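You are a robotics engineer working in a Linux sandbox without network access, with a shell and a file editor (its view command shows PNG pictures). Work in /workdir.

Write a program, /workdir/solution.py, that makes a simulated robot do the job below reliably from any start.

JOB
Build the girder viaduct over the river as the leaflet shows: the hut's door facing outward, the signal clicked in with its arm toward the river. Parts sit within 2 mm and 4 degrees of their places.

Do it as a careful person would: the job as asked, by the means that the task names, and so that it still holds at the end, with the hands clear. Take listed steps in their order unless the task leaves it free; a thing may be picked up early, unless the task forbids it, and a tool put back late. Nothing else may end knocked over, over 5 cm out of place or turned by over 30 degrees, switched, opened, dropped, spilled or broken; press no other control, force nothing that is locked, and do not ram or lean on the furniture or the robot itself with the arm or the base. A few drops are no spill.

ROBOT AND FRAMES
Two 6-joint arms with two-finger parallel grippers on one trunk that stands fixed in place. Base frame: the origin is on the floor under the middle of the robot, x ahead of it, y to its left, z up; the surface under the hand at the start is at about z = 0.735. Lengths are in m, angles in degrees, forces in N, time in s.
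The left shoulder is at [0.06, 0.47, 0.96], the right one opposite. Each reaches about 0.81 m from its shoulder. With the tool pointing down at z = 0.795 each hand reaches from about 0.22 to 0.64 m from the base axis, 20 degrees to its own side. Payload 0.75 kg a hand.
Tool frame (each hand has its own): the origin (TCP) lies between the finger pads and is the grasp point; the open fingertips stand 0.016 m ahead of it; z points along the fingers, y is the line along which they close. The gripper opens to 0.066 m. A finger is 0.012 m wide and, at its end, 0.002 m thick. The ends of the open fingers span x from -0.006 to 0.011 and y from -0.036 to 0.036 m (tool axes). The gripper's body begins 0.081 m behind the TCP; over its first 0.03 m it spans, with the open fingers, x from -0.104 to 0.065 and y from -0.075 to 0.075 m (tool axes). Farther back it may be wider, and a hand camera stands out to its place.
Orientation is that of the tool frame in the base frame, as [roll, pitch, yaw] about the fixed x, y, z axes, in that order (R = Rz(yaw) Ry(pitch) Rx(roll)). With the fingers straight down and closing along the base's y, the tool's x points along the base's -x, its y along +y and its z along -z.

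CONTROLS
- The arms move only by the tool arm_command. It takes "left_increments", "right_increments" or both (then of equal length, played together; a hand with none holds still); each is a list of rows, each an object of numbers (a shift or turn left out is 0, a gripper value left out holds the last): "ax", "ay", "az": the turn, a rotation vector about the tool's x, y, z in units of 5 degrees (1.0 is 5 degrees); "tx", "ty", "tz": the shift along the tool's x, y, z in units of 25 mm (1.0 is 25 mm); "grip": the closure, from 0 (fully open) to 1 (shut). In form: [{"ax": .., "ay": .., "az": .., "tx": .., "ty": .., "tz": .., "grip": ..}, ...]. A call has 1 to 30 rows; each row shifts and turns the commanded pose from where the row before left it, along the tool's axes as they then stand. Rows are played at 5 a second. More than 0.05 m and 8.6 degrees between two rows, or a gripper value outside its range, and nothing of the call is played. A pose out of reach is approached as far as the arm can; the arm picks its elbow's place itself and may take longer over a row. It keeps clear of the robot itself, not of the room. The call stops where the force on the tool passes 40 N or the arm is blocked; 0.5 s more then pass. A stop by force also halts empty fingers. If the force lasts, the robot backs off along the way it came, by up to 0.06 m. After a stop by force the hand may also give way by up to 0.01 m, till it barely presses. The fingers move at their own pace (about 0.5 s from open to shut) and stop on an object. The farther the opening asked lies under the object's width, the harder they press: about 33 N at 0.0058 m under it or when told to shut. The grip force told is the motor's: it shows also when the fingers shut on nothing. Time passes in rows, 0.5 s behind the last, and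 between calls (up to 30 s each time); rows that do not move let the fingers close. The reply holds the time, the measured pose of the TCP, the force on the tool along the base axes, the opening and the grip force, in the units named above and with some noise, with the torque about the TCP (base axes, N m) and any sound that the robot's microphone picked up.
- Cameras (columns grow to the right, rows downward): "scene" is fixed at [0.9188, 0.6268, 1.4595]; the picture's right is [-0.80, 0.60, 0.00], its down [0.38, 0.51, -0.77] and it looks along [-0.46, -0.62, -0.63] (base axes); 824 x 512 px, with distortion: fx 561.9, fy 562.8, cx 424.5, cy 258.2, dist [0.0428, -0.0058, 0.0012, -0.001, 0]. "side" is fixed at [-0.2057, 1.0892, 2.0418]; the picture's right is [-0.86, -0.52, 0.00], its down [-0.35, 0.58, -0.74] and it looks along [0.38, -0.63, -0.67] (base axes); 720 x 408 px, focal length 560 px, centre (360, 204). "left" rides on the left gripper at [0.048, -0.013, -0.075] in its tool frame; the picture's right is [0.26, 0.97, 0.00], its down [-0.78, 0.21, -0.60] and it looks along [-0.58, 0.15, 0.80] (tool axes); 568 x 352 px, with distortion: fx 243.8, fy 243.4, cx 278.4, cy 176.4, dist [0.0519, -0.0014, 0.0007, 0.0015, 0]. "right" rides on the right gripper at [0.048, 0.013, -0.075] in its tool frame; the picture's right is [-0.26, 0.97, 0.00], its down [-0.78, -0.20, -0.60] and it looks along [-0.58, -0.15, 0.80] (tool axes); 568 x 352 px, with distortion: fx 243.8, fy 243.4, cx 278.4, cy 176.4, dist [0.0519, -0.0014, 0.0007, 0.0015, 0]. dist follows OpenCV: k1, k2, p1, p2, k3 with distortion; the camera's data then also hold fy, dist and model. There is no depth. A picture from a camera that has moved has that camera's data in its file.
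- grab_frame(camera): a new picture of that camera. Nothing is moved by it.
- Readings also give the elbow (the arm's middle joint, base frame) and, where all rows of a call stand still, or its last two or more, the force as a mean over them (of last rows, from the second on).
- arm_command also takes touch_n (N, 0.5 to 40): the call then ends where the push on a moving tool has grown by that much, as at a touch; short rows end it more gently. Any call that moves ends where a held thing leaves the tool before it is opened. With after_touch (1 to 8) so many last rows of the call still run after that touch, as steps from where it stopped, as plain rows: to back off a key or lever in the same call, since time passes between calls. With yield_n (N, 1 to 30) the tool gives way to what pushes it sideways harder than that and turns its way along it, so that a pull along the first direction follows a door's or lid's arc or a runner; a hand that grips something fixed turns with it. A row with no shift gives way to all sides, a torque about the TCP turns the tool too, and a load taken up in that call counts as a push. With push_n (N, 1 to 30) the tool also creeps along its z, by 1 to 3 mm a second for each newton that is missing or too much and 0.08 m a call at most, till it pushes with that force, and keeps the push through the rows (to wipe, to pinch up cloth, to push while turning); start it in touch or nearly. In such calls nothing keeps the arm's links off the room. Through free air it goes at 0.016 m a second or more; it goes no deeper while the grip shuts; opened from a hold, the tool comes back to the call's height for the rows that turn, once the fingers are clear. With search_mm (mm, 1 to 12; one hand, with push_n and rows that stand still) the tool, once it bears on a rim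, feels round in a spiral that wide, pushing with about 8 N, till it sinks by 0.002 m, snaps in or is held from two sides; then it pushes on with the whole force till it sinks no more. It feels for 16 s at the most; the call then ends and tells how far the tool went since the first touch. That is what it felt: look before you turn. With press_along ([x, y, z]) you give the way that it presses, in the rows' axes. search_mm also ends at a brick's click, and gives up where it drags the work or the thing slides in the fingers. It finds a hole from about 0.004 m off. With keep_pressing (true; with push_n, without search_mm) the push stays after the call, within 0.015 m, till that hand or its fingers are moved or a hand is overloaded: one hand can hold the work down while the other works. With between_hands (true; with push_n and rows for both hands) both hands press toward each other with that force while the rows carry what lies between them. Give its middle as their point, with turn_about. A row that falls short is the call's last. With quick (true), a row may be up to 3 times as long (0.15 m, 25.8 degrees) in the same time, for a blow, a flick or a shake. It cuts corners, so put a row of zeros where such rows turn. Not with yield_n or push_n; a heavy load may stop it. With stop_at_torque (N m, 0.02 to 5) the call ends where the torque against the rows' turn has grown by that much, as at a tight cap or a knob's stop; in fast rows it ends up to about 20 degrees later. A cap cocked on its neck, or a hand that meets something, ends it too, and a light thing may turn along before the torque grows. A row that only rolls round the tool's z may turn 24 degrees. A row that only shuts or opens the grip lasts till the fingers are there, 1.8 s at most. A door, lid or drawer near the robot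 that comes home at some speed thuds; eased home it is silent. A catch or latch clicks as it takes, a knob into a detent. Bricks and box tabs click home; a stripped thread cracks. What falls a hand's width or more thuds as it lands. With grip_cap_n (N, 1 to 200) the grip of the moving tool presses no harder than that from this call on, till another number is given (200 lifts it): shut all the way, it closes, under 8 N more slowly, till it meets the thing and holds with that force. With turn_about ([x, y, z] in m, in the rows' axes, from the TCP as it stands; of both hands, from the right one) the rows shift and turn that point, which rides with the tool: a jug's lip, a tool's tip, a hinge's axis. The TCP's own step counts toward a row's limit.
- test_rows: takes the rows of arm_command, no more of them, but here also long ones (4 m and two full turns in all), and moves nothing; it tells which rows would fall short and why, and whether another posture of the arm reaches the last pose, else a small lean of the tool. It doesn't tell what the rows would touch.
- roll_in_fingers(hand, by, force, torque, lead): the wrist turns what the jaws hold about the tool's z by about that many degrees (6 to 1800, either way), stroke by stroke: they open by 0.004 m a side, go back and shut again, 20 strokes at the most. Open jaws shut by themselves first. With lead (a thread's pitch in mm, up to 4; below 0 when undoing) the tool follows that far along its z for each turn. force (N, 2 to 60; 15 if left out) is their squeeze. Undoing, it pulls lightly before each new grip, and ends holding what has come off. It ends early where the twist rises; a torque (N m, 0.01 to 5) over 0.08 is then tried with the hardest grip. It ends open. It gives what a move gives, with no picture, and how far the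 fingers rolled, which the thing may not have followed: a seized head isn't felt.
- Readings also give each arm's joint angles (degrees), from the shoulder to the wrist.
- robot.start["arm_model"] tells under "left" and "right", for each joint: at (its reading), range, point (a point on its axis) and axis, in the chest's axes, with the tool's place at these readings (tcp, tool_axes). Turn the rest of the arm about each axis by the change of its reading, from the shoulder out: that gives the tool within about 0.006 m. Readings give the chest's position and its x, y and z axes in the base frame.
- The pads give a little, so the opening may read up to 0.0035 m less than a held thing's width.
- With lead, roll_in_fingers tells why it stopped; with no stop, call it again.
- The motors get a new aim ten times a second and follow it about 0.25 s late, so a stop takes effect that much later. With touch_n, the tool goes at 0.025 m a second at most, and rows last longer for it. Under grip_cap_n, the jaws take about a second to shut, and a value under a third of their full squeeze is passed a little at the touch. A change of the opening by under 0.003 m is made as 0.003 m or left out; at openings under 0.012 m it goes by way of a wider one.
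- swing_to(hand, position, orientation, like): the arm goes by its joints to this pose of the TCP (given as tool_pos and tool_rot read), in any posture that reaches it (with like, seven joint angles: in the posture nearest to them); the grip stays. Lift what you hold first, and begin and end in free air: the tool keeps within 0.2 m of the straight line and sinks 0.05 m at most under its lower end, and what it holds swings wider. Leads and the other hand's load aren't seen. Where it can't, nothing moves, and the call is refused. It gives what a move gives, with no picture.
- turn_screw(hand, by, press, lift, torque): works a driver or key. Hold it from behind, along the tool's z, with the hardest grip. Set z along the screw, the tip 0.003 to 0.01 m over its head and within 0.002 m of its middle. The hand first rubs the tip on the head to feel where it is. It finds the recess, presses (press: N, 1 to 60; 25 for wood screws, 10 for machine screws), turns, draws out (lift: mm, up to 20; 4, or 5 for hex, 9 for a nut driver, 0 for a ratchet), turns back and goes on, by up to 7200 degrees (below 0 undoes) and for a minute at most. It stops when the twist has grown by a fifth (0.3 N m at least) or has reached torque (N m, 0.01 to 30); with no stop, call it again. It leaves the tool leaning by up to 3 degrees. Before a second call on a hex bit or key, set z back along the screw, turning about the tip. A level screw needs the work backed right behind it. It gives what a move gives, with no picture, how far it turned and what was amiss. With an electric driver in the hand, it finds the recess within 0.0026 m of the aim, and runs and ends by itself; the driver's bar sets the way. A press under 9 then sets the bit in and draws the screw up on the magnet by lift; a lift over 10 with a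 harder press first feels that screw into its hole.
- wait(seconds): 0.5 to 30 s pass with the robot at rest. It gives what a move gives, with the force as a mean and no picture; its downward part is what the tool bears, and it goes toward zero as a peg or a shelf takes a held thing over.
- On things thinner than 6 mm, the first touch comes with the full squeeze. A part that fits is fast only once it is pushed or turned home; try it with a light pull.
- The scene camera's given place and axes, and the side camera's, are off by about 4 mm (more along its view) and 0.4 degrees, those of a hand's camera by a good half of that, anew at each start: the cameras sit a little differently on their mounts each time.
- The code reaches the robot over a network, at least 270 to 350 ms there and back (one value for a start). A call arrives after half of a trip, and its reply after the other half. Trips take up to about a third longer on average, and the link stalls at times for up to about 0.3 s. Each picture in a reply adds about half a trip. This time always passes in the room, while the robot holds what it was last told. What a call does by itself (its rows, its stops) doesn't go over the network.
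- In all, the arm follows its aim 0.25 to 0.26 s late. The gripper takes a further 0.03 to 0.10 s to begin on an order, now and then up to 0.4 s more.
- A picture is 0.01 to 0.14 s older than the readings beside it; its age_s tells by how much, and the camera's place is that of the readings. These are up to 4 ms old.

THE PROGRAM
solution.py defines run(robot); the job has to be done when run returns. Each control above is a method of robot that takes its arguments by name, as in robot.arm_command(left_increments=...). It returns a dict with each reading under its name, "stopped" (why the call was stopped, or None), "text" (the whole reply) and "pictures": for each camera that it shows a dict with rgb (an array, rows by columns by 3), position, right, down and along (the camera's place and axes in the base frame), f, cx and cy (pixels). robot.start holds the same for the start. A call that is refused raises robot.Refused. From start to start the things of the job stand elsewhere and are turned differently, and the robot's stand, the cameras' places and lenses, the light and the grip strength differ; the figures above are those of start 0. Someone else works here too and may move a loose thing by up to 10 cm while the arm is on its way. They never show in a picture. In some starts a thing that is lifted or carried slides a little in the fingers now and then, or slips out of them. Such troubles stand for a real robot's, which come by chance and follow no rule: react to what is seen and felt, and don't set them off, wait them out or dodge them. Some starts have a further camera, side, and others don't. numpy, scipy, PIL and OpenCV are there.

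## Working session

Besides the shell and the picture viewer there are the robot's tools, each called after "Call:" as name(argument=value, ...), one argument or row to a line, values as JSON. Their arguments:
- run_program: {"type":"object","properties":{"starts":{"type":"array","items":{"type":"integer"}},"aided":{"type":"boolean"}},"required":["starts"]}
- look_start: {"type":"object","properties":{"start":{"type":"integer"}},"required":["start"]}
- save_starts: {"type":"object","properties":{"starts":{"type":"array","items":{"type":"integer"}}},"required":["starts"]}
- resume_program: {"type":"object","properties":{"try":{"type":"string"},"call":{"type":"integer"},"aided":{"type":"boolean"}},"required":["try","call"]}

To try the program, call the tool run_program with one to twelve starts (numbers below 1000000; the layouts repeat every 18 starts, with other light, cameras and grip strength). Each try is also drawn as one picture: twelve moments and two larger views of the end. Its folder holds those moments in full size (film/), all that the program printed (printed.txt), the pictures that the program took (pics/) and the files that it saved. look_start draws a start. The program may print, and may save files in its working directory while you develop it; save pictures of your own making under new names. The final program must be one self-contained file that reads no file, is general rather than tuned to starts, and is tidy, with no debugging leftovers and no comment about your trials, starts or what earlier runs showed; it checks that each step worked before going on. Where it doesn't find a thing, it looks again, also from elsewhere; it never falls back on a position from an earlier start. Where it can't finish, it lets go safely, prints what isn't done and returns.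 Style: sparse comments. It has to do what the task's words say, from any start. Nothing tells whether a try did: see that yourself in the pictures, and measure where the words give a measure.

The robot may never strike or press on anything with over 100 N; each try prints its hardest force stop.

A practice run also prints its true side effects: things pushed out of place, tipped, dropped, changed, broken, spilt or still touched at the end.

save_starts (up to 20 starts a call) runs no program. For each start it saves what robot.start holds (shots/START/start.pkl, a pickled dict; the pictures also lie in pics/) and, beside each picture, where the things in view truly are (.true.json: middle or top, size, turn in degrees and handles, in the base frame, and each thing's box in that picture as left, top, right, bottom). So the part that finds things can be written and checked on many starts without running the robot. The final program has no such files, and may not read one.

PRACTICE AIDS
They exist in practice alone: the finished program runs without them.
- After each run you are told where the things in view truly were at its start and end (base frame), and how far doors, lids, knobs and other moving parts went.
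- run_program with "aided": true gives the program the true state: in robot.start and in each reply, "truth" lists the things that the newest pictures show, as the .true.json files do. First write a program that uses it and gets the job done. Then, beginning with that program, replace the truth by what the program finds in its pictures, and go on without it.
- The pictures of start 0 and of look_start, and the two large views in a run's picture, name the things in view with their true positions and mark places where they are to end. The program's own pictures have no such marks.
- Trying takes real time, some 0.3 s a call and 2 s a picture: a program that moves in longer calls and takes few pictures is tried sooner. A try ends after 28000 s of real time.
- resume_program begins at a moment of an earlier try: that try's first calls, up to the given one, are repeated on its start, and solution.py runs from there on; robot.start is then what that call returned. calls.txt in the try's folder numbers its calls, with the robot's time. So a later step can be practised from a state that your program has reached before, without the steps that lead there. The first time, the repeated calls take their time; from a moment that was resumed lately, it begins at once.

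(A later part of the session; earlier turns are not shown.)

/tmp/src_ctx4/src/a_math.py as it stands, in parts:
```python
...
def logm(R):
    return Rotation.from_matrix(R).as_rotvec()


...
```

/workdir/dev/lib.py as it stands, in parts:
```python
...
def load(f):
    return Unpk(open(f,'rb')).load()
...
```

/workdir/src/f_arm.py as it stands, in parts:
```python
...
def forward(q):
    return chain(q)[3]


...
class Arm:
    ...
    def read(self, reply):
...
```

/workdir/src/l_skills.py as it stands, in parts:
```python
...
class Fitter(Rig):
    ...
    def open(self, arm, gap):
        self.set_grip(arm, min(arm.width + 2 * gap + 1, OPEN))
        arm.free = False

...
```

```bash
cd /workdir; cat src/c_solids.py src/h_space.py; cat dev/hooks.py
```

```text
# ---------------------------------------------------------------- solid models

CORNERS = np.array(list(itertools.product((0, 1), repeat=3)))
FACES = np.array([(0, 1, 3, 2), (4, 6, 7, 5), (0, 4, 5, 1), (2, 3, 7, 6), (0, 2, 6, 4), (1, 5, 7, 3)])
EDGES = np.array([(a, a | bit) for bit in (4, 2, 1) for a in range(8) if not a & bit])


def box(x, y, z):
    """Corners of a box; a plain number stands for a width centred on 0."""
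    spans = [sorted(s) if np.ndim(s) else (-s / 2, s / 2) for s in (x, y, z)]
    return np.array([[spans[k][c[k]] for k in range(3)] for c in CORNERS], float)


def loft(x0, y0, z0, x1, y1, z1):
    """A solid between two level rectangles."""
    v = box(x0, y0, (z0, z0))
    v[1::2] = box(x1, y1, (z1, z1))[1::2]
    return v


def about(centre, width):
    return centre - width / 2, centre + width / 2


def planes_of(solids):
    quads = solids[:, FACES]
    n = unit(np.cross(quads[:, :, 2] - quads[:, :, 0], quads[:, :, 3] - quads[:, :, 1]))
    middle = quads.mean(2)
    n *= np.sign(((middle - solids.mean(1)[:, None]) * n).sum(-1))[..., None]
    return n, (n * middle).sum(-1)


class Model:
    """A union of six-faced convex solids, each given as (corners, material[, has edges worth tracking])."""

    def __init__(self, pieces, step=1.5):
        self.solids = np.array([p[0] for p in pieces])
        self.material = np.array([MATERIALS.index(p[1]) for p in pieces])
        self.normals, self.offsets = planes_of(self.solids)
        self.low, self.high = self.solids.min((0, 1)), self.solids.max((0, 1))
        self.middle = (self.low + self.high) / 2
        self.radius = np.linalg.norm(self.high - self.middle)
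        self.step = step
        self.sample_edges([len(p) < 3 or p[2] for p in pieces])
        self.sample_faces()

    def inside(self, points):
        """The material at each point, or -1."""
        out = np.full(len(points), -1)
        for n, d, m in zip(self.normals, self.offsets, self.material):
            out[(points @ n.T < d).all(1)] = m
        return out

    def sample_edges(self, tracked):
        rows = []
        for s in np.nonzero(tracked)[0]:
            for a, b in EDGES:
                length = np.linalg.norm(self.solids[s, a] - self.solids[s, b])
                count = int(length / self.step) if length > 2.4 else 0
                rows += [(s, a, b, (k + 0.5) / count, k, min(k + 0.5, count - k - 0.5) * length / count)
                         for k in range(count)]
        rows = np.array(rows, float).reshape(-1, 6)
        s, a, b = rows[:, :3].astype(int).T
        A, B = self.solids[s, a], self.solids[s, b]
        points, along = A + (B - A) * rows[:, 3:4], unit(B - A)
        u = unit(np.cross(along, np.eye(3)[np.abs(along).argmin(1)]))
        turn = (np.arange(24) + 0.5) * np.pi / 12
        ring = u[:, None] * np.cos(turn)[:, None] + np.cross(along, u)[:, None] * np.sin(turn)[:, None]
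        around = self.inside((points[:, None] + 0.1 * ring).reshape(-1, 3)).reshape(-1, 24)
        filled = (around >= 0).sum(1)
        mixed = np.where(around < 0, 99, around).min(1) != around.max(1)
        keep = (filled > 0) & (filled < 24) & (mixed | (np.abs(filled - 12) > 1))
        key = np.round(points / (0.6 * self.step)) @ (1, 1e3, 1e6) + np.abs(along).argmax(1) / 4
        keep = np.nonzero(keep)[0]
        keep = np.sort(keep[np.unique(key[keep], return_index=True)[1]])
        self.source = rows[keep]
        self.points, self.along = points[keep], along[keep]
        self.rank, self.to_end = rows[keep, 4].astype(int), rows[keep, 5]
        self.line = np.unique(rows[keep, :3] @ (64, 8, 1), return_inverse=True)[1]

    def sample_faces(self):
        rng = np.random.default_rng(0)
        quads = self.solids[:, FACES].reshape(-1, 4, 3)
        area = np.linalg.norm(np.cross(quads[:, 2] - quads[:, 0], quads[:, 3] - quads[:, 1]), axis=1)
        face = rng.choice(len(quads), 2500, p=area / area.sum())
        q, (a, b) = quads[face], rng.random((2, 2500, 1))
        points = (q[:, 0] * (1 - a) + q[:, 1] * a) * (1 - b) + (q[:, 3] * (1 - a) + q[:, 2] * a) * b
        normal = self.normals.reshape(-1, 3)[face]
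        outer = np.nonzero(self.inside(points + 0.1 * normal) < 0)[0][:900]
        self.skin, self.skin_normal = points[outer], normal[outer]
        self.skin_material = self.material[face[outer] // 6]


class Stage:
    """Posed models as one camera sees them, perhaps added to another stage; casts rays through pixels."""

    def __init__(self, view, posed, backdrop=None):
        self.view = view
        world = inv(view.pose)
        rows = []
        for model, T in posed:
            T = world @ T
            normals = model.normals @ T[:3, :3].T
            rows.append((apply(T, model.solids), normals, model.offsets + normals @ T[:3, 3], model.material))
        solids, normals, offsets, material = map(np.concatenate, zip(*rows))
        z = solids[..., 2:]
        near = z.min((1, 2)) < 1
        xy = solids[..., :2] / np.maximum(z, 1e-3)
        low, high = xy.min(1), xy.max(1)
        low[near], high[near] = -9, 9
        keep = (z.max((1, 2)) > 1) & (low < 1.5).all(1) & (high > -1.5).all(1)
        self.tables = [np.float32(table[keep]) for table in (low, high, normals, offsets, material)]
        if backdrop:
            self.tables = [np.concatenate(pair) for pair in zip(self.tables, backdrop.tables)]
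        self.low, self.high, self.normals, self.offsets, material = self.tables
        self.material = np.r_[material, -1].astype(int)

    def cast(self, pixels):
        """For each pixel the depth, the solid and the face that it shows (solid -1: none)."""
        rays = self.view.rays(pixels).astype(np.float32)
        x, y = rays[:, :1], rays[:, 1:2]
        some = np.nonzero(((self.high >= rays[:, :2].min(0, initial=9)) & (self.low <= rays[:, :2].max(0, initial=-9))).all(1))[0]
        low, high = self.low[some].T, self.high[some].T
        i, s = np.nonzero((x >= low[0]) & (x <= high[0]) & (y >= low[1]) & (y <= high[1]))
        s = some[s]
        slope = np.einsum("nfk,nk->nf", self.normals[s], rays[i]) + np.float32(1e-9)
        t = self.offsets[s] / slope
        entry = np.where(slope < 0, t, -1e9)
        face = entry.argmax(1)
        entry = entry[np.arange(len(s)), face]
        hit = np.nonzero((entry < np.where(slope > 0, t, 1e9).min(1)) & (entry > 1))[0]
        hit = hit[np.argsort(-entry[hit])]
        depth, solid, side = np.full(len(rays), 1e5), np.full(len(rays), -1), np.zeros(len(rays), int)
        depth[i[hit]], solid[i[hit]], side[i[hit]] = entry[hit], s[hit], face[hit]
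        return depth, solid, side

    def tones(self, solid, side):
        """The expected tone of these faces, lit from above; zero where nothing is modelled."""
        tone = TONES[self.material[solid]].copy()
        if len(self.normals):
            tone[:, 0] += SIDE_SHADE * (1 - np.maximum(self.normals[solid, side] @ self.view.pose[2, :3], 0))
        return tone * (solid >= 0)[:, None]


# ---------------------------------------------------------------- free space

CELL, CORNER, CELLS = 1.5, np.array([0.0, -900.0]), (732, 1200)
MARGINS = np.array([1.5, 3, 6, 12, 24, 48])
HEADROOM = np.array([0.8, 2, 5, 10, 20, 40])


def studs(solids, spacing):
    """Points on the faces of these solids, about so far apart."""
    points = []
    for v in solids:
        sizes = [np.linalg.norm(v[EDGES[k:k + 4, 0]] - v[EDGES[k:k + 4, 1]], axis=1).max() for k in (0, 4, 8)]
        t = np.array(list(itertools.product(*(np.linspace(0, 1, int(size / spacing) + 2) for size in sizes))))
        t = t[(t % 1 == 0).any(1)]
        points.append(np.where(CORNERS, t[:, None], 1 - t[:, None]).prod(2) @ v)
    points = np.concatenate(points)
    return points[np.unique(np.round(points / (0.4 * spacing)), axis=0, return_index=True)[1]]


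def depth_in(solids, points):
    """How deep each point lies in these solids; outside, at most minus its distance."""
    normals, offsets = planes_of(solids)
    flat = points.reshape(-1, 3)
    depth = np.full(len(flat), -1e9)
    for n, d in zip(normals, offsets):
        depth = np.maximum(depth, (d - flat @ n.T).min(1))
    return depth.reshape(points.shape[:-1])


FINGER_STUDS = {s: (studs(FINGERS[s].solids[:1], 5), studs(FINGERS[s].solids[1:], 11)) for s in SIDES}
PALM_STUDS = {hand: studs(PALMS[hand].solids, 17) for hand in HANDS}
PART_STUDS = {kind: studs(MODELS[kind].solids, 8) for kind in KIT}


def probe(hand, width, load=None):
    """Points of a gripper and of its load in the tool's frame, and the number of the margin that each needs."""
    groups = [(points + (0, s * width / 2, 0), level) for s in SIDES for level, points in enumerate(FINGER_STUDS[s])]
    groups.append((PALM_STUDS[hand], 2))
    if load is not None:
        groups.append((apply(load[1], PART_STUDS[load[0]]), 0))
    return np.concatenate([g[0] for g in groups]), np.concatenate([np.full(len(g[0]), g[1]) for g in groups])


def stamp(height, model, T):
    normals = model.normals @ T[:3, :3].T
    for corners, n, d in zip(apply(T, model.solids), normals, model.offsets + normals @ T[:3, 3]):
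        low = np.clip((corners.min(0)[:2] - CORNER) / CELL - 1, 0, CELLS).astype(int)
        high = np.clip((corners.max(0)[:2] - CORNER) / CELL + 2, 0, CELLS).astype(int)
        x, y = (CORNER[k] + CELL * (np.arange(low[k], high[k]) + 0.5) for k in (0, 1))
        up = np.where(np.abs(n[:, 2]) < 1e-3, 1e-3, n[:, 2])
        d = d + 0.5 * (1 - np.abs(up))
        z = ((d[:, None] - n[:, :1] * x)[:, :, None] - (n[:, 1:2] * y)[:, None]) / up[:, None, None]
        top = np.minimum(z[up > 0].min(0), corners[:, 2].max())
        patch = height[low[0]:high[0], low[1]:high[1]]
        np.maximum(patch, np.where(top >= z[up < 0].max(0), top, 0), out=patch)


class Terrain:
    """The height of all that is on the table, widened by each of the margins."""

    def __init__(self, ground, posed):
        height = ground.copy()
        for model, T in posed:
            stamp(height, model, T)
        self.bare, layers = height, []
        for grow in np.diff(np.r_[0, MARGINS]) / CELL:
            shape = (cv2.MORPH_ELLIPSE, (int(2 * grow) + 1,) * 2) if grow < 5 else (cv2.MORPH_RECT, (int(1.8 * grow) | 1,) * 2)
            layers.append(cv2.dilate(layers[-1] if layers else height, cv2.getStructuringElement(*shape)))
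        self.layers = np.array(layers)

    @staticmethod
    def cells(points):
        return tuple(np.clip((points[..., k] - CORNER[k]) / CELL, 0, CELLS[k] - 1).astype(int) for k in (0, 1))

    def room(self, poses, points, levels):
        """How far these points could sink at each pose before one of them comes within its margin of something."""
        levels = np.minimum(levels, len(MARGINS) - 1)
        points = apply(np.float32(poses), np.float32(points))
        return (points[..., 2] - HEADROOM[levels] - self.layers[(levels, *self.cells(points))]).min(-1)

import pickle, time, traceback, io, copy
np.set_printoptions(suppress=True, precision=1, linewidth=200)
FITS = []; SPENT = {}
TAPE, RECS, T0 = [], [], [time.time(), 0.0]
def degs(d): return " ".join("%.1f" % x for x in np.r_[d[:3], d[3:] / DEG])
def DESC(p):
    out = ['%s w%.0f c%s' % (a.hand[0], p.widths[k], np.round(apply(p.poses[k], PINCH[None])[0]).astype(int).tolist()) for a, k, _ in p.legs]
    if p.legs:
        a, k, _ = p.legs[-1]; T = p.end @ p.poses[k]
        out.append('lean %.0f tilt %.0f lee %.0f gap %.0f' % (np.linalg.norm(offset(p.end, p.goal)[3:]) / DEG, np.arccos(-T[2, 2]) / DEG, leeway(a.solve(T)) / DEG, p.gap))
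    return ' > '.join(out) + ' cost %.1f' % p.cost
def LOG(*a):
    with open("log.txt", "a") as f:
        print("%4d %5.0f %4.0f" % (len(TAPE), T0[1], time.time() - T0[0]), *[round(float(x), 2) if isinstance(x, (float, np.floating)) else x for x in a], file=f)
def REC(*a): RECS.append(copy.deepcopy(a))
class Pk(pickle.Pickler):
    def persistent_id(self, o):
        if isinstance(o, Model):
            for k, m in list(MODELS.items()) + [(("F", s), m) for s, m in FINGERS.items()] + [(("P", s), m) for s, m in PALMS.items()] + [(("U", 0), UPPER_ARM), (("L", 0), FOREARM)]:
                if m is o: return ("model", k)
        if isinstance(o, type) and globals().get(o.__name__) is o and o.__module__ == Model.__module__: return ("class", o.__name__)
        if isinstance(o, Proxy): return ("none", 0)
    def reducer_override(self, o):
        if isinstance(o, View):
            d = dict(o.__dict__, distances=None, maps={}); d["rgb"] = o.rgb.astype(np.float16)
            return (object.__new__, (View,), d)
        return NotImplemented
def DUMP(name, o):
    with open(name + ".pkl", "wb") as f: Pk(f).dump(o)
    LOG("dumped", name)
class Proxy:
    def __init__(s, robot): s._r = robot; s.start = robot.start; s.Refused = robot.Refused
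    def __getattr__(s, name):
        f = getattr(s._r, name)
        def call(**k):
            if time.time() - T0[0] > LIMIT[0]: raise SystemError("dev time limit")
            t = time.time(); r = f(**k); t = time.time() - t; T0[1] = r.get("clock", T0[1])
            with open("tape.bin", "ab") as o: pickle.dump((name, k, r, t), o)
            TAPE.append((name, k, {a: b for a, b in r.items() if a != "pictures"})); SPENT[name] = SPENT.get(name, 0) + t; return r
        return call
class Unpk(pickle.Unpickler):
    def persistent_load(self, p):
        if p[0] == "none": return None
        if p[0] == "class": return globals()[p[1]]
        k = p[1]
        return MODELS[k] if isinstance(k, str) else {"F": FINGERS, "P": PALMS, "U": [UPPER_ARM], "L": [FOREARM]}[k[0]][k[1]]
def LOAD(f, robot):
    rig = Unpk(open("/workdir/runs/" + f + ".pkl", "rb")).load(); rig.robot = robot
    for v in getattr(rig, "lenses", {}).values(): v.rgb = v.rgb.astype(np.float32)
    if not hasattr(rig, "lenses"):
        st = pickle.load(open("/workdir/shots/%d/start.pkl" % (int(f.split("/")[0].split("start")[1]) % 18), "rb"))
        rig.lenses = {h: View(st["pictures"][h]) for h in HANDS}; rig.spotter, rig.snapped, rig.clock, rig.fixtures = None, False, 0, rig.clutter
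        for a in rig.arms.values(): a.dip = 0
        for b in rig.world.parts: b.unwanted, b.excused = False, 0
    return rig
def wrapped(inner):
    def run(robot):
        T0[0] = time.time(); TAPE.clear(); RECS.clear()
        try: inner(Proxy(robot))
        except Exception:
            LOG(traceback.format_exc()); print(traceback.format_exc()[-350:])
        finally:
            LOG("end, MB", __import__("resource").getrusage(0).ru_maxrss // 1024, "cpu", time.process_time(), {k: int(v) for k, v in SPENT.items()}); pickle.dump((robot.start, TAPE), open("tape.pkl", "wb")); pickle.dump(RECS, open("recs.pkl", "wb"))
    return run
def SHOW(w, v):
    im = (255 * (cv2.resize(v.rgb, None, fx=2, fy=2, interpolation=cv2.INTER_CUBIC).clip(0, 255) / 255) ** .75).astype(np.uint8)
    for _, e, _ in w.sight(v, v.camera, w.bodies()):
        for q, c in zip(e.pixel, e.measure(2.5).match(np.zeros(len(e)), .8)[0]):
            cv2.circle(im, tuple(((q + .5) * 8 - 2).astype(int)), 4, (255, 0, 255) if c > .4 else (0, 255, 255), -1, cv2.LINE_AA, 2)
    cv2.imwrite("o%04d.jpg" % len(TAPE), im[..., ::-1], [1, 88])
def TRUE(w, body):
    T = [t for t in TAPE[-1][2].get("truth", []) if t["name"].split()[-1] == body.kind.split()[-1]]
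    c = apply(body.pose, body.model.middle[None])[0]
    if T:
        t = min(T, key=lambda t: np.linalg.norm(np.array(t["centre"]) * 1000 - c))
        LOG("   true", t["centre"], t["yaw"], t["tilt"], "est", c, np.arctan2(body.pose[1, 0], body.pose[0, 0]) / DEG, np.arccos(min(1, body.pose[2, 2])) / DEG)

import fcntl, ctypes, gc
def gated(inner):
    def search(self, centre=None, *a):
        f = None
        while f is None and centre is None:
            for k in range(3):
                g = open("/tmp/gate%d" % k, "w")
                try: fcntl.flock(g, fcntl.LOCK_EX | fcntl.LOCK_NB); f = g; break
                except OSError: g.close()
            else: __import__("select").select([], [], [], 2)
        try: return inner(self, centre, *a)
        finally:
            FITS[:] = []; gc.collect(); ctypes.CDLL("libc.so.6").malloc_trim(0)
            if f: f.close()
    return search
Builder.search = gated(Builder.search)
LIMIT = [3600]
```

```bash
cd /workdir; cat > /tmp/a23.py <<'EOF'
import pickle, glob, numpy as np
np.set_printoptions(suppress=True, precision=2, linewidth=200)
DEG=np.pi/180
out=[];noise=[]
for f in sorted(glob.glob("runs/023_start*/exp.pkl")):
    o,n=pickle.load(open(f,"rb")); out+=o; noise+=[(f,)+x for x in n]
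print(len(out),len(noise))
# final-step: lateral position at z=6 (interpolated) relative to target; 
from collections import defaultdict
def at(trace, z):
    # lateral at first passing z (extrapolate using last)
    t=trace[:, 1:4]
    for a,b in zip(t,t[1:]):
        if a[2]>=z>=b[2]: 
            s=(a[2]-z)/(a[2]-b[2]+1e-9); return a[:2]+s*(b[:2]-a[:2])
    return t[-1,:2]
groups=defaultdict(list)
for s,kind,hand,v,side,drag,tr in out:
    groups[(s,kind,hand,round(tr[0,4]/DEG/4),round(tr[0,5]/DEG/8))].append((v,tr))
for v in range(5):
    e=np.array([tr[-1,1:4]-[0,0,6] for s,kind,hand,vv,side,drag,tr in out if vv==v])
    r=np.linalg.norm(e[:,:2],axis=1)
    print(v,len(e),"lat rms",np.sqrt((r**2).mean()).round(2),"med",np.median(r).round(2),"p<.25",(r<.25).mean().round(2),"p<.4",(r<.4).mean().round(2),"p<.6",(r<.6).mean().round(2),"z mean/std",e[:,2].mean().round(2),e[:,2].std().round(2), "mean",e[:,:2].mean(0))
EOF
python /tmp/a23.py
```

```text
1260 216
0 252 lat rms 1.34 med 0.99 p<.25 0.07 p<.4 0.14 p<.6 0.25 z mean/std 0.12 2.62 mean [-0.04  0.11]
1 252 lat rms 1.05 med 0.74 p<.25 0.08 p<.4 0.18 p<.6 0.38 z mean/std -0.6 1.26 mean [-0.19  0.22]
2 252 lat rms 1.05 med 0.83 p<.25 0.07 p<.4 0.16 p<.6 0.34 z mean/std -0.71 1.15 mean [-0.32  0.19]
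3 252 lat rms 0.93 med 0.73 p<.25 0.09 p<.4 0.2 p<.6 0.38 z mean/std -0.3 1.45 mean [-0.1   0.06]
4 252 lat rms 1.0 med 0.84 p<.25 0.06 p<.4 0.13 p<.6 0.29 z mean/std -0.54 1.32 mean [-0.22  0.2 ]
```

```bash
cd /workdir; cat >> /tmp/a23.py <<'EOF'
G=defaultdict(list); order=[]
i=0
for n in range(0,len(out),20):
    blk=out[n:n+20]
    s,kind,hand=blk[0][:3]
    q=blk[0][6][-1,4:]
    c,sn=np.cos(q[0]),np.sin(q[0])
    line="%2d %-12s %s q=%s "%(s,kind,hand[0],np.round(q/DEG).astype(int))
    for v in range(5):
        e=np.array([b[6][-1,1:4]-[0,0,6] for b in blk if b[3]==v])
        e=np.c_[e[:,0]*c+e[:,1]*sn,-e[:,0]*sn+e[:,1]*c,e[:,2]]
        G[v].append(e)
        if v in(0,1,3): line+="| %5.1f %5.1f %5.1f s%.1f "%(*e.mean(0),np.linalg.norm(e[:,:2].std(0,ddof=1)))
    print(line)
for v in range(5):
    E=np.array(G[v]); m=E.mean(1)
    print(v,"mean",m.mean(0),"between",m.std(0),"within",np.sqrt(E.var(1,ddof=1).mean(0)), "med within",np.median(E.std(1,ddof=1),0))
EOF
python /tmp/a23.py | tail -n +7
```

```text
 1 tall pier    l q=[-36  51  66 -28  49  74] |  -0.4   0.6  -0.6 s2.1 |  -1.3   0.8  -0.4 s1.3 |  -0.2   0.6  -0.0 s0.9 
 1 low pier     l q=[ -44   64   33  -27   57 -119] |  -0.1   0.6   1.9 s2.3 |  -0.7   0.5  -1.2 s1.1 |  -0.6   0.1  -3.5 s0.9 
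 1 abutment     l q=[-44  32  90  39  41 -65] |  -0.1   0.5   0.0 s1.7 |  -0.5   0.5  -0.7 s0.7 |  -0.1   0.3   0.1 s1.2 
 1 long girder  l q=[-39  58  40 -20  67  61] |   0.7   0.1   0.8 s1.4 |  -0.3   0.2  -0.4 s1.3 |   0.3   0.2  -0.1 s1.4 
 1 long girder  l q=[ -49   50   55    7   57 -136] |   0.6  -0.5   1.0 s1.6 |   0.3  -0.1   0.8 s1.6 |  -0.4  -0.4  -0.6 s0.9 
 1 short girder r q=[ 40  49  53  -2  79 128] |   0.9   0.9   2.0 s0.9 |   0.1   0.3  -0.6 s1.2 |  -0.4  -0.0  -0.9 s1.2 
 1 hut          l q=[-53  31 106  72  35  74] |  -1.2   0.7  -1.1 s1.7 |  -0.8   0.8  -0.3 s0.8 |  -0.4   0.4  -0.5 s0.8 
11 tall pier    l q=[-27  49  55   5  64 146] |   0.4  -0.2   0.0 s2.2 |  -0.1  -0.3  -1.4 s0.9 |  -0.4  -0.6  -1.8 s1.3 
11 low pier     l q=[-43  51  60  37  42 -69] |  -0.3  -0.4   0.4 s0.6 |  -0.3   0.2   0.9 s1.0 |  -0.2   0.1  -0.4 s0.9 
11 abutment     l q=[-18  33  83   8  42 152] |  -0.6   0.5  -0.3 s1.4 |   0.4  -0.2  -0.1 s0.7 |   0.1  -0.2  -0.1 s0.4 
11 abutment     l q=[-53  63  41  57  47 -89] |   0.7   0.5   2.6 s1.1 |  -0.4   0.4  -0.9 s0.8 |  -0.4   0.2   1.5 s1.1 
11 long girder  l q=[-19  61  33 -29  76  71] |  -0.8   0.1  -2.7 s2.9 |   0.2  -0.0  -1.5 s0.6 |  -0.0   0.0   0.1 s1.1 
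11 long girder  l q=[ -25   52   49  -19   67 -112] |   0.6   0.1   0.7 s0.7 |  -0.5   0.2  -0.1 s0.2 |   0.1  -0.0   0.3 s1.0 
11 short girder l q=[ -30   63   28  -28   69 -117] |   0.4  -0.3   3.1 s2.5 |  -2.1  -0.2  -0.2 s1.9 |  -0.1   0.0   2.2 s0.9 
12 tall pier    l q=[-35  48  57  10  65 -36] |  -0.2   0.5  -1.1 s1.5 |  -1.2   0.7  -1.0 s0.3 |  -0.4   0.6  -0.6 s1.0 
12 tall pier    l q=[-35  51  53  10  69 -36] |  -0.1   0.3  -0.9 s0.9 |  -0.3  -0.1  -1.1 s1.4 |  -0.2   0.1  -0.3 s1.1 
12 low pier     l q=[-54  53  64  62  44 -90] |  -0.5  -0.4  -0.9 s0.3 |   0.1  -0.4   0.4 s1.0 |  -0.4  -0.1   0.1 s0.8 
12 abutment     l q=[-30  31  93  20  39 139] |  -0.4   0.3  -0.2 s1.0 |  -0.5  -0.2  -0.4 s0.7 |  -0.3   0.0  -0.1 s0.7 
12 long girder  l q=[-29  61  34 -24  75  66] |   0.1  -0.2   2.1 s1.2 |   0.4  -0.2  -1.8 s0.9 |   0.3  -0.3  -2.0 s0.6 
12 tall pier    l q=[-35  48  58  10  65 -36] |  -1.0  -0.1  -1.9 s1.2 |  -0.4  -0.1  -0.7 s0.8 |  -0.5  -0.1  -0.4 s1.2 
12 short girder l q=[-26  49  54  -5  73  67] |  -0.1   0.2  -0.7 s1.5 |  -0.2   0.1  -2.5 s0.3 |  -0.3   0.0  -1.0 s0.9 
 2 tall pier    l q=[-41  48  59  17  59 134] |   0.5  -0.1   0.6 s0.6 |  -0.5  -0.1  -0.9 s1.0 |  -0.3  -0.1  -0.9 s1.3 
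 2 abutment     l q=[ -43   35  113  124   49 -150] |  -0.0   0.1  -0.1 s0.8 |   0.1  -0.3   0.0 s0.5 |  -0.3   0.3  -0.1 s1.0 
 2 abutment     r q=[  37   53   43   -4   76 -142] |  -0.5   0.2   0.1 s1.7 |   0.1  -0.0  -0.2 s0.5 |   0.0  -0.5   0.4 s0.9 
 2 long girder  l q=[ -35   59   36  -14   75 -120] |   0.2  -0.3   0.3 s0.8 |   0.2  -0.4   0.6 s0.8 |  -0.0  -0.6  -0.3 s0.9 
 2 short girder l q=[ -29   52   46   -7   75 -115] |  -0.2   0.2  -0.7 s1.5 |  -0.9   0.2  -2.2 s0.7 |   0.1  -0.2  -0.3 s0.8 
 2 short girder r q=[ 32  58  39  23  74 119] |   0.3   0.4   1.6 s1.0 |   1.0   0.3   0.4 s1.0 |   0.4   0.2   0.7 s1.2 
 2 signal       r q=[ 51  41  93 -77  37 -66] |   0.8   0.0   0.7 s0.8 |   0.2  -0.2  -0.1 s0.6 |   0.2  -0.1   0.1 s0.9 
 4 tall pier    l q=[-42  45  63   9  65 135] |   0.3  -0.1   0.7 s1.1 |  -0.5   0.1  -1.7 s1.3 |  -0.1   0.1  -0.5 s0.5 
 4 low pier     l q=[-56  59  40  30  65 115] |   0.3  -0.3   0.5 s1.2 |  -0.8   0.1  -1.6 s1.9 |   0.2  -0.1  -1.0 s0.7 
 4 abutment     l q=[-41  23 109  63  29 -92] |  -0.8  -0.4  -0.6 s1.1 |  -0.6  -0.2  -0.5 s0.5 |   0.1  -0.1   0.1 s0.5 
 4 short girder l q=[ -35   46   59    3   74 -125] |   0.8   0.1   0.5 s1.6 |  -0.3   0.3   0.2 s0.6 |  -0.4  -0.2  -0.4 s0.4 
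 4 short girder r q=[ 39  53  46  12  76 -57] |   0.6   0.3   0.5 s1.1 |   0.1   0.1  -0.8 s0.8 |  -0.5   0.2  -2.1 s0.5 
 4 hut          l q=[-39  27 102  22  37 -54] |   0.1   0.2   0.0 s0.4 |   0.3   0.3  -0.4 s0.6 |  -0.1  -0.1  -0.1 s0.7 
 4 signal       r q=[ 56  37 100 -75  42 -64] |   0.7   0.1   0.3 s0.9 |   0.2  -0.2  -0.5 s0.5 |  -0.4  -0.1  -0.4 s0.8 
 5 tall pier    l q=[ -37   51   61   -6   62 -123] |   0.9   0.1   0.5 s2.8 |  -1.1   0.2  -0.6 s1.4 |  -0.8   0.0  -0.5 s0.7 
 5 low pier     l q=[ -41   57   44  -22   60 -122] |  -1.1   0.6  -2.3 s1.1 |  -0.1   0.8  -2.0 s1.0 |  -0.1   0.3  -1.2 s1.0 
 5 abutment     l q=[-20  32  88 -33  54  90] |  -1.0  -0.4  -0.9 s0.9 |  -0.7   0.1  -0.6 s1.2 |   0.2  -0.2  -0.1 s0.4 
 5 abutment     r q=[  39   52   46    0   84 -145] |   0.1   0.8   0.5 s1.7 |  -1.0   0.2  -2.3 s1.3 |   0.0   0.4   0.1 s0.9 
 5 long girder  l q=[-35  54  49 -27  66  64] |  -0.5   0.1  -1.5 s1.1 |  -0.6   0.3  -1.0 s0.9 |   0.4   0.1   0.3 s0.8 
 5 short girder l q=[-28  41  69 -18  62  70] |  -0.4   0.2   0.4 s0.8 |  -0.1   0.2  -0.1 s0.3 |  -0.4   0.4  -0.9 s0.9 
 5 short girder r q=[ 38  49  54  18  68 -62] |   0.4  -0.5   0.7 s0.8 |  -0.4   0.2  -1.3 s0.8 |   0.1  -0.4   0.3 s1.3 
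 6 tall pier    l q=[-35  47  59   1  76 -35] |  -0.1   0.1   0.4 s1.2 |  -0.9   0.4  -0.7 s0.5 |  -0.8  -0.1  -0.7 s0.6 
 6 abutment     l q=[-30  24 105  18  34 135] |  -0.2   0.3   0.0 s0.8 |  -0.3   0.1   0.0 s0.8 |   0.8  -0.3   0.5 s1.2 
 6 abutment     r q=[  51   43   69  -31   53 -114] |  -0.5  -0.3   0.1 s0.8 |  -0.7  -0.5  -0.6 s0.6 |  -0.5  -0.3  -0.6 s1.2 
 6 long girder  l q=[ -34   51   49  -12   75 -122] |   0.2  -0.4   0.3 s1.1 |  -0.3   0.0  -0.8 s0.8 |   0.4   0.0  -0.9 s1.0 
 6 long girder  l q=[-37  44  62  -9  67  55] |  -0.2   0.6  -0.2 s0.5 |   0.0   0.4  -0.4 s0.6 |   0.2   0.4   0.5 s1.4 
 6 short girder l q=[-21  34  84 -27  53 -96] |  -0.4   0.2  -0.5 s0.9 |   0.1   0.3  -0.9 s0.6 |  -0.7   0.1  -0.9 s0.8 
 6 short girder l q=[-30  36  77   0  68  59] |   0.2  -0.7   0.2 s0.9 |  -0.3   0.1  -0.0 s0.4 |  -0.2  -0.5   0.3 s0.6 
 7 tall pier    l q=[-46  47  59  14  59 -54] |   0.9   0.0   1.9 s1.4 |  -0.1  -0.3  -0.2 s0.9 |   0.3   0.0  -0.1 s0.4 
 7 low pier     l q=[-41  62  37 -36  55  62] |  -0.2   0.2  -0.6 s1.4 |  -0.1   0.6  -0.1 s0.6 |  -0.3  -0.5   0.2 s0.8 
 7 abutment     l q=[-33  43  61  -3  76 146] |   0.0   0.3   0.3 s1.9 |  -0.5  -0.1  -1.2 s1.0 |  -0.0   0.2   0.2 s1.5 
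 7 abutment     r q=[34 44 60  1 76 37] |  -0.1  -0.3   0.2 s1.2 |  -0.6   0.1  -1.0 s0.8 |   0.3  -0.1   0.4 s0.7 
 7 short girder l q=[ -35   46   57  -10   68 -123] |   0.0   0.4  -1.6 s1.3 |  -0.2   0.0  -0.2 s1.3 |  -0.9  -0.2  -1.1 s0.5 
 7 short girder r q=[ 39  53  44   2  86 132] |   0.4   0.7   1.5 s1.6 |   0.0   0.2  -0.5 s0.7 |   0.7   0.2   0.8 s1.1 
 7 hut          l q=[-43  30  97  19  39 121] |  -0.4  -0.6  -0.5 s0.7 |  -0.7  -0.4  -0.6 s0.6 |  -0.1   0.1  -0.8 s0.8 
 9 abutment     l q=[ -48   38  105  114   49 -147] |   0.2  -0.5   0.3 s0.6 |   0.5  -0.3   0.1 s0.7 |   0.3  -0.3   0.3 s0.4 
 9 abutment     r q=[  34   53   44   -4   81 -148] |  -0.8   0.7   0.1 s1.0 |   0.2   0.3  -1.0 s0.7 |   0.2   0.1   0.5 s1.4 
 9 long girder  l q=[-40  62  28 -12  70  52] |   0.4   0.4   0.1 s1.0 |   0.2   0.1   0.9 s0.8 |  -0.7   0.1  -2.6 s0.9 
 9 short girder l q=[ -31   56   40  -14   72 -118] |   0.2  -0.6   1.4 s1.0 |  -1.0   0.1  -1.2 s1.2 |   0.1  -0.0  -0.9 s1.4 
 9 short girder l q=[-26  53  49 -32  65  72] |   0.1  -0.4  -0.8 s1.1 |   0.2  -0.4  -0.4 s1.3 |  -0.1   0.0   0.6 s0.9 
 9 short deck   l q=[-21  46  71 -58  56  98] |  -0.7  -0.5  -1.2 s0.9 |  -0.3  -0.4  -0.4 s0.7 |  -0.4  -0.1   0.2 s0.6 
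 9 short deck   r q=[ 31  55  42  17  73 116] |  -0.3   0.3   0.3 s0.7 |   0.2   0.3   0.0 s1.0 |  -0.4   0.1  -0.6 s0.8 
0 mean [-0.02  0.08  0.12] between [0.53 0.4  1.09] within [1.25 0.47 2.76] med within [0.96 0.43 1.3 ]
1 mean [-0.29  0.09 -0.6 ] between [0.52 0.31 0.74] within [0.8  0.47 1.18] med within [0.68 0.37 0.99]
2 mean [-0.41  0.   -0.71] between [0.44 0.41 0.47] within [0.76 0.43 1.2 ] med within [0.61 0.36 1.02]
3 mean [-0.13 -0.01 -0.3 ] between [0.36 0.26 0.88] within [0.8  0.48 1.34] med within [0.77 0.44 1.02]
4 mean [-0.32  0.09 -0.54] between [0.42 0.41 0.58] within [0.72 0.45 1.37] med within [0.59 0.4  0.85]
```

```bash
cd /workdir; cat > /tmp/b23.py <<'EOF'
exec(open("/tmp/a23.py").read().split("for v in range(5)")[0])
import sys
for n in map(int,sys.argv[1:]):
    blk=out[20*n:20*n+20]
    q=blk[0][6][-1,4:]; c,sn=np.cos(q[0]),np.sin(q[0])
    print(blk[0][:3],np.round(q/DEG))
    for b in blk:
        if b[3] not in (1,3): continue
        tr=b[6]; e=tr[:,1:4]
        e=np.c_[e[:,0]*c+e[:,1]*sn,-e[:,0]*sn+e[:,1]*c,e[:,2]]
        sd=np.array([b[4][0]*c+b[4][1]*sn,-b[4][0]*sn+b[4][1]*c])
        print(b[3],"side %4.1f %4.1f"%tuple(sd),"drag",np.round(b[5]).astype(int)," | ".join("%4.1f %4.1f %4.1f"%tuple(x) for x in e))
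        for j in range(6): pass
        print("     dq:", " | ".join(" ".join("%5.2f"%x for x in d) for d in np.diff(tr[:,4:],axis=0)[-3:]/DEG))
EOF
python /tmp/b23.py 0 12 30
```

```text
1260 216
(1, 'tall pier', 'left') [-36.  51.  66. -28.  49.  74.]
1 side  1.5 -2.1 drag [ 1  1  1 -1 -1  1]  1.4 -1.4 17.6 |  1.4 -1.2 13.9 |  1.2 -1.0 12.0 |  0.4 -0.7  9.2 | -0.9 -0.7  5.9 | -1.0 -0.7  5.7
     dq:  0.01  0.03  0.51 -0.18 -0.54  0.40 | -0.01  0.35 -0.08  0.06  0.06 -0.03 |  0.01  0.01  0.03 -0.01 -0.03  0.03
3 side  1.5 -2.1 drag [ 1  1  1 -1 -1  1]  1.8 -3.5 19.8 |  1.3 -0.0 15.3 |  0.8 -0.0 11.9 |  0.1  0.1  7.4 | -0.5  0.2  5.4
     dq: -0.02  0.07  0.60 -0.30 -0.77  0.31 |  0.03  0.37  0.20 -0.26 -0.41  0.39 | -0.01  0.16  0.05  0.03 -0.11 -0.04
1 side  1.5 -2.1 drag [ 1  1  1 -1 -1  1]  2.8 -1.7 19.7 |  1.2 -1.6 16.0 |  1.6 -0.9 12.9 | -1.2 -0.9  7.7 | -2.4  0.6  4.8 | -2.4  0.7  4.6
     dq:  0.01  0.00  1.10 -0.45 -0.88  0.68 |  0.19  0.27  0.01 -0.11  0.10  0.25 |  0.01 -0.00  0.04  0.00 -0.08 -0.07
3 side  1.5 -2.1 drag [ 1  1  1 -1 -1  1]  2.2 -3.4 20.0 |  2.5 -0.8 15.2 |  0.1 -0.6 10.0 |  0.3 -0.2  9.6 |  0.4  1.6  6.7
     dq:  0.03  0.07  0.96 -0.41 -0.81  0.64 |  0.04  0.08 -0.08 -0.01  0.02  0.04 |  0.17  0.29  0.00 -0.15 -0.20  0.35
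1 side  1.5 -2.1 drag [ 1  1  1 -1 -1  1]  4.4 -2.8 23.1 |  2.5 -0.4 13.5 | -0.6  1.0  8.7 | -0.8  1.0  8.4 | -1.0  1.0  7.8 | -0.9  1.2  6.0
     dq:  0.02  0.06 -0.06 -0.04  0.11  0.04 | -0.01  0.01  0.11 -0.02 -0.15 -0.04 |  0.01  0.18  0.00 -0.07 -0.15  0.12
3 side  1.5 -2.1 drag [ 1  1  1 -1 -1  1]  2.2 -3.0 20.0 |  3.8 -1.4 18.0 |  1.4 -0.5 10.7 | -0.1 -0.5  8.0 | -0.5 -0.3  4.8
     dq:  0.06  0.17  1.17 -0.50 -1.18  0.83 | -0.01  0.07  0.40 -0.09 -0.30  0.21 |  0.05  0.33  0.01 -0.17 -0.17  0.09
1 side  1.5 -2.1 drag [ 1  1  1 -1 -1  1]  1.7 -4.4 19.4 |  1.3 -0.3 14.8 |  2.0  1.5 13.1 |  0.1  1.9  7.8 | -0.6  1.8  6.5 | -0.8  1.7  6.2
     dq: -0.00  0.05  0.99 -0.33 -1.02  0.39 |  0.01  0.05  0.16 -0.12 -0.10  0.16 | -0.00 -0.02  0.09 -0.03 -0.07  0.04
3 side  1.5 -2.1 drag [ 1  1  1 -1 -1  1] -1.6 -2.6 16.3 | -2.8 -2.8 12.9 | -1.5 -0.4 11.9 | -1.8 -0.0  8.6 | -0.3  0.9  7.0
     dq:  0.24  0.17 -0.09 -0.11 -0.19  0.31 |  0.00  0.32  0.02 -0.02 -0.23  0.22 | -0.04  0.12  0.08  0.09 -0.59  0.17
(11, 'long girder', 'left') [ -25.   52.   49.  -19.   67. -112.]
1 side -0.2 -2.6 drag [ 1  1  1 -1 -1  1] -2.3 -3.0 16.7 | -2.3 -1.2 10.7 | -1.2 -0.9 10.7 | -1.0 -0.9  8.2 | -1.1 -0.4  6.4 | -0.4  0.2  5.9
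     dq: -0.01  0.14  0.21 -0.02 -0.40  0.19 |  0.04  0.27 -0.19  0.02  0.10  0.15 |  0.08  0.07 -0.00 -0.08 -0.17  0.12
3 side -0.2 -2.6 drag [ 1  1  1 -1 -1  1] -1.0 -1.5 17.8 | -0.6 -1.5 16.2 |  0.2 -1.3 12.2 | -0.0 -0.4  7.3 |  1.4 -0.4  7.4
     dq:  0.01  0.35  0.10 -0.01 -0.52  0.14 |  0.11  0.55 -0.15 -0.08 -0.07  0.16 |  0.01 -0.02  0.09 -0.08 -0.45  0.23
1 side -0.2 -2.6 drag [ 1  1  1 -1 -1  1] -0.7 -2.9 19.4 | -0.9 -1.8 14.3 | -0.3 -1.0 10.8 |  0.1  0.2 10.1 | -0.4  0.4  5.2 | -0.4  0.5  5.0
     dq:  0.10  0.08 -0.01  0.01 -0.12  0.11 |  0.00  0.41  0.11  0.04 -0.23  0.14 |  0.02  0.13 -0.21 -0.04  0.18  0.01
3 side -0.2 -2.6 drag [ 1  1  1 -1 -1  1]  1.4 -3.5 20.6 | -0.7 -1.0 12.0 | -0.5 -1.2 10.5 | -0.3 -0.6 10.2 | -0.2  0.1  5.7
     dq: -0.01  0.14  0.03 -0.02 -0.16  0.04 |  0.05 -0.03  0.12  0.02 -0.16  0.06 |  0.09  0.38  0.14 -0.13 -0.38  0.28
1 side -0.2 -2.6 drag [ 1  1  1 -1 -1  1] -2.0 -2.0 15.0 | -1.6 -2.0 13.9 | -1.6 -1.7 10.8 | -1.1  0.1  5.7 | -0.9  0.1  5.8 | -0.7  0.2  5.8
     dq:  0.19  0.65 -0.29 -0.05 -0.09  0.21 | -0.00  0.07 -0.15  0.01  0.08 -0.03 |  0.01  0.06 -0.11  0.00  0.05 -0.01
3 side -0.2 -2.6 drag [ 1  1  1 -1 -1  1]  0.2 -3.6 20.2 |  0.7 -1.3 16.4 |  0.2 -1.2 10.2 | -0.0 -0.3  7.8 | -0.7  0.2  6.0
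     dq:  0.01  0.18  0.85 -0.14 -0.98  0.36 |  0.11  0.19  0.09 -0.10 -0.14  0.23 |  0.06 -0.05  0.44 -0.09 -0.29  0.11
1 side -0.2 -2.6 drag [ 1  1  1 -1 -1  1]  0.6 -1.9 22.4 |  0.8 -1.5 13.7 | -0.2 -1.2  9.0 | -0.3 -0.1  7.5 | -0.4  0.0  7.2 | -0.4  0.0  7.0
     dq:  0.11  0.06  0.17 -0.05 -0.19  0.19 |  0.03  0.05 -0.05 -0.03  0.06 -0.06 |  0.00  0.01  0.02 -0.00 -0.03  0.01
3 side -0.2 -2.6 drag [ 1  1  1 -1 -1  1] -0.2 -3.0 19.0 |  1.3 -1.8 17.1 | -0.9 -0.6  9.1 | -0.9 -0.2  8.8 |  0.1  0.0  6.2
     dq:  0.14  0.10  1.33 -0.22 -1.03  0.54 |  0.05  0.02  0.02 -0.02 -0.02  0.06 | -0.01  0.24  0.05  0.05 -0.47  0.05
(4, 'abutment', 'left') [-41.  23. 109.  63.  29. -92.]
1 side  2.0  1.7 drag [-1  1  1  1 -1 -1]  2.1  2.3 18.3 |  1.2  1.0 15.1 |  0.7  1.0 11.3 |  0.9  0.6  9.6 |  0.5 -0.5  6.7 |  0.1 -0.2  6.2
     dq: -0.04  0.21  0.13  0.73 -0.23 -0.81 | -0.14  0.28  0.22  0.80 -0.21 -0.94 | -0.03  0.07  0.01  0.11  0.15 -0.23
3 side  2.0  1.7 drag [-1  1  1  1 -1 -1]  1.2  1.6 18.3 |  1.3  1.2 15.1 |  1.4  0.7 12.2 |  0.1  0.1  8.0 |  0.1  0.1  6.2
     dq: -0.06  0.33  0.21  1.00 -0.33 -1.15 | -0.09  0.35  0.43  1.19 -0.32 -1.44 | -0.02  0.23  0.12  0.74 -0.14 -0.81
1 side  2.0  1.7 drag [-1  1  1  1 -1 -1]  3.3  1.4 18.8 |  1.3  0.9 14.6 |  1.5  0.7 11.8 |  0.4  0.4  9.4 |  0.3  0.0  7.4 | -0.5 -0.0  5.6
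     dq: -0.08  0.17  0.29  0.71 -0.11 -0.95 | -0.07  0.26  0.05  0.49 -0.06 -0.55 |  0.03  0.13  0.18  0.29 -0.20 -0.21
3 side  2.0  1.7 drag [-1  1  1  1 -1 -1]  1.3  1.4 18.8 |  1.3  1.1 15.1 |  1.0  0.9 11.7 |  0.7  0.8  7.8 |  0.2 -0.3  6.5
     dq: -0.05  0.41  0.14  0.84 -0.17 -1.09 | -0.01  0.45  0.18  0.98 -0.30 -1.13 | -0.20  0.09  0.23  0.70 -0.02 -0.91
1 side  2.0  1.7 drag [-1  1  1  1 -1 -1]  5.6  3.4 21.8 |  0.2  1.4 14.1 | -0.2  0.7 11.0 | -0.8  0.4  8.0 | -0.5  0.5  6.2 | -0.9 -0.1  4.6
     dq: -0.04  0.38 -0.02  0.16 -0.01 -0.25 | -0.00  0.25  0.08  0.72 -0.18 -0.85 | -0.01  0.18 -0.02 -0.15 -0.10  0.21
3 side  2.0  1.7 drag [-1  1  1  1 -1 -1]  3.3  1.1 19.0 |  0.8  1.6 14.9 |  0.8  1.4 11.1 |  0.6  0.3  8.6 | -0.4  0.2  6.2
     dq: -0.06  0.49  0.08  0.89 -0.20 -0.99 | -0.20  0.30  0.18  0.93 -0.05 -1.31 |  0.02  0.15  0.36  0.82 -0.30 -0.85
1 side  2.0  1.7 drag [-1  1  1  1 -1 -1]  1.4  0.4 18.2 |  1.1 -0.1 14.7 |  1.5 -0.1 11.0 | -0.6 -0.3  8.7 | -1.0 -0.2  6.2 | -1.0 -0.4  5.8
     dq:  0.02  0.02  0.50  0.61 -0.26 -0.74 |  0.02  0.30  0.06  0.36 -0.15 -0.37 | -0.06  0.08 -0.04  0.06  0.08 -0.19
3 side  2.0  1.7 drag [-1  1  1  1 -1 -1]  3.1  0.9 20.3 |  1.2  0.9 15.1 |  0.7  0.9 11.9 |  0.2  1.0  8.0 |  0.5 -0.5  5.4
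     dq:  0.00  0.33  0.21  0.84 -0.26 -0.97 | -0.04  0.49  0.14  0.98 -0.13 -1.30 | -0.23  0.38  0.00  0.59 -0.02 -0.85
```

```bash
cd /workdir; cat dev/lib.py; cat > /tmp/c23.py <<'EOF'
import sys; sys.path.insert(0,"dev")
exec(open("/tmp/a23.py").read().split("for v in range(5)")[0])
exec(open("src/a_math.py").read()); 
src=open("src/f_arm.py").read().split("class Rigid")[0]; exec(src)
N=np.array([[forward(x)[:3,3] for x in n[3:]] for n in noise])
W=np.array([[logm(forward(x)[:3,:3]@forward(n[4])[:3,:3].T)/DEG for x in n[3:]] for n in noise])
for a,b,name in ((0,1,"move->wait"),(1,3,"wait->wait2"),(1,2,"wait->pic")):
    d=(N[:,b]-N[:,a]).reshape(-1,12,3); w=(W[:,b]-W[:,a]).reshape(-1,12,3)
    print(name,"rms",np.sqrt((d**2).mean((0,1))),"per-posture mean rms",np.sqrt((d.mean(1)**2).mean(0)),"within",np.sqrt(d.var(1,ddof=1).mean(0)), "rot within",np.sqrt(w.var(1,ddof=1).mean(0)),"rot mean",np.sqrt((w.mean(1)**2).mean(0)))
d=(N[:,2]-(N[:,1]+N[:,3])/2).reshape(-1,12,3)
print(d[0].T); print(d[5].T)
EOF
python /tmp/c23.py
```

```text
import sys,pickle,os,time,glob,json
D='/workdir/'
for f in sorted(glob.glob(D+'src/*.py')): exec(compile(open(f).read(),f,'exec'))
np.set_printoptions(suppress=True,precision=2,linewidth=190)
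sys.path.insert(0,D+'dev')
from mont import mont
def draw(v,E,box=None,s=1):
    x0,y0,x1,y1=box or (0,0,*v.size); im=cv2.resize(v.rgb[y0:y1,x0:x1],None,fx=s,fy=s,interpolation=cv2.INTER_CUBIC); im=(255*(im.clip(0,255)/255)**.75).astype(np.uint8)
    for e in E:
        w=e.match(np.zeros(len(e)),.8)[0] if hasattr(e,'credit') else np.ones(len(e))
        for q,c in zip(e.pixel,w): cv2.circle(im,tuple(((q-(x0,y0)+.5)*s*4-2).astype(int)),3 if s<1.6 else 5,(255,0,255) if c>.4 else (0,255,255),-1,cv2.LINE_AA,2)
    return im
def overlay(w,v,cam,box=None,s=1):
    return draw(v,[e.measure(2.5) for _,e,_ in w.sight(v,cam,w.bodies())],box,s)
def deg(d): return np.r_[d[:3],d[3:]/DEG]
NAMES={'long track deck':'long deck','short track deck':'short deck','brick hut':'hut','semaphore signal':'signal'}
def truth(s):
    th={}
    for f in glob.glob(D+f'shots/{s%18}/pics/000_*.true.json'):
        for t in json.load(open(f))['things']: th[(t['name'],tuple(t['centre']))]=t
    return [dict(t,kind=NAMES.get(t['name'],t['name']),p=np.array(t['centre'])*1000) for k,t in sorted(th.items())]
RIV={0:(605,-50),1:(505,0),7:(505,0),2:(555,50),17:(555,50),3:(505,50),4:(505,50),5:(505,50),13:(505,50),6:(505,100),8:(455,-50),9:(555,0),10:(555,0),11:(605,150),12:(555,100),14:(555,150),15:(505,-50),16:(505,-50)}
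LOG=print
def start_of(s): return pickle.load(open(D+f'shots/{s}/start.pkl','rb'))
def REC(*a): pass
def DUMP(*a): pass
class Unpk(pickle.Unpickler):
    def persistent_load(self,p):
        if p[0]=='none': return None
        if p[0]=='class': return globals()[p[1]]
        k=p[1]
        return MODELS[k] if isinstance(k,str) else {'F':FINGERS,'P':PALMS,'U':[UPPER_ARM],'L':[FOREARM]}[k[0]][k[1]]
def load(f):
    return Unpk(open(f,'rb')).load()
def thaw(views):
    for v in views: v.rgb=v.rgb.astype(np.float32); v.grain=np.median(np.linalg.norm((v.rgb[::4, 2::2] - v.rgb[::4, :-2:2]) @ CHANNELS.T, axis=2))
    return views
def survey_of(d):
    w,V=load(d+'/survey.pkl'); thaw(V)
    st,tape=pickle.load(open(d+'/tape.pkl','rb')); P=[r['pictures'][k['camera']] for n,k,r in tape if n=='grab_frame']
    for v,p in zip(V,P):
        old=v.pose
        if v.camera in HANDS:
            a=w.arms[v.camera]; q=inverse(shifted(given_pose(p)@inv(a.mount),-a.shoulder)); v.pose=a.pose(q)@a.camera.local
            v.arms=[(m,v.pose@inv(old)@T) for m,T in v.arms]
    return w,V
FITS=[]
def SHOW(*a): pass
def TRUE(*a): pass
def tape_of(run,upto=10**9):
    T=[]
    with open(D+f'runs/{run}/tape.bin','rb') as f:
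        while len(T)<upto:
            try: T.append(pickle.load(f))
            except EOFError: break
    return T
def views_at(w,T,calls):
    V=[]
    for i,(n,k,r,_) in enumerate(T[:max(calls)],1):
        w.read(r)
        if i in calls:
            v=View(r['pictures'][k['camera']]); v.camera=k['camera']; w.observe(v,v.camera); v.arms=w.moving(v.camera); V.append(v)
    return V
1260 216
move->wait rms [0.28 0.28 0.42] per-posture mean rms [0.05 0.06 0.13] within [0.29 0.29 0.42] rot within [0.07 0.06 0.07] rot mean [0.02 0.02 0.02]
wait->wait2 rms [0.17 0.15 0.37] per-posture mean rms [0.07 0.04 0.18] within [0.16 0.15 0.34] rot within [0.05 0.05 0.04] rot mean [0.02 0.02 0.01]
wait->pic rms [0.33 0.48 0.26] per-posture mean rms [0.3  0.45 0.2 ] within [0.15 0.15 0.17] rot within [0.03 0.03 0.03] rot mean [0.05 0.05 0.03]
[[ 0.26  0.16  0.28  0.19  0.35  0.34 -0.15  0.16  0.08  0.18  0.2  -0.16]
 [-0.3  -0.25 -0.44 -0.34 -0.29 -0.43 -0.28 -0.42 -0.21 -0.35 -0.48 -0.14]
 [-0.22 -0.08 -0.46 -0.3  -0.16 -0.21 -0.09 -0.34 -0.37 -0.09  0.02 -0.54]]
[[ 0.18  0.2   0.05  0.16  0.24 -0.1   0.17  0.39  0.12  0.17  0.25  0.09]
 [-0.21  0.18  0.06 -0.12 -0.11 -0.01  0.13  0.03 -0.06  0.09 -0.21 -0.15]
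 [ 0.21  0.19 -0.27  0.42 -0.12  0.02 -0.08 -0.2  -0.21 -0.1   0.51  0.53]]
```

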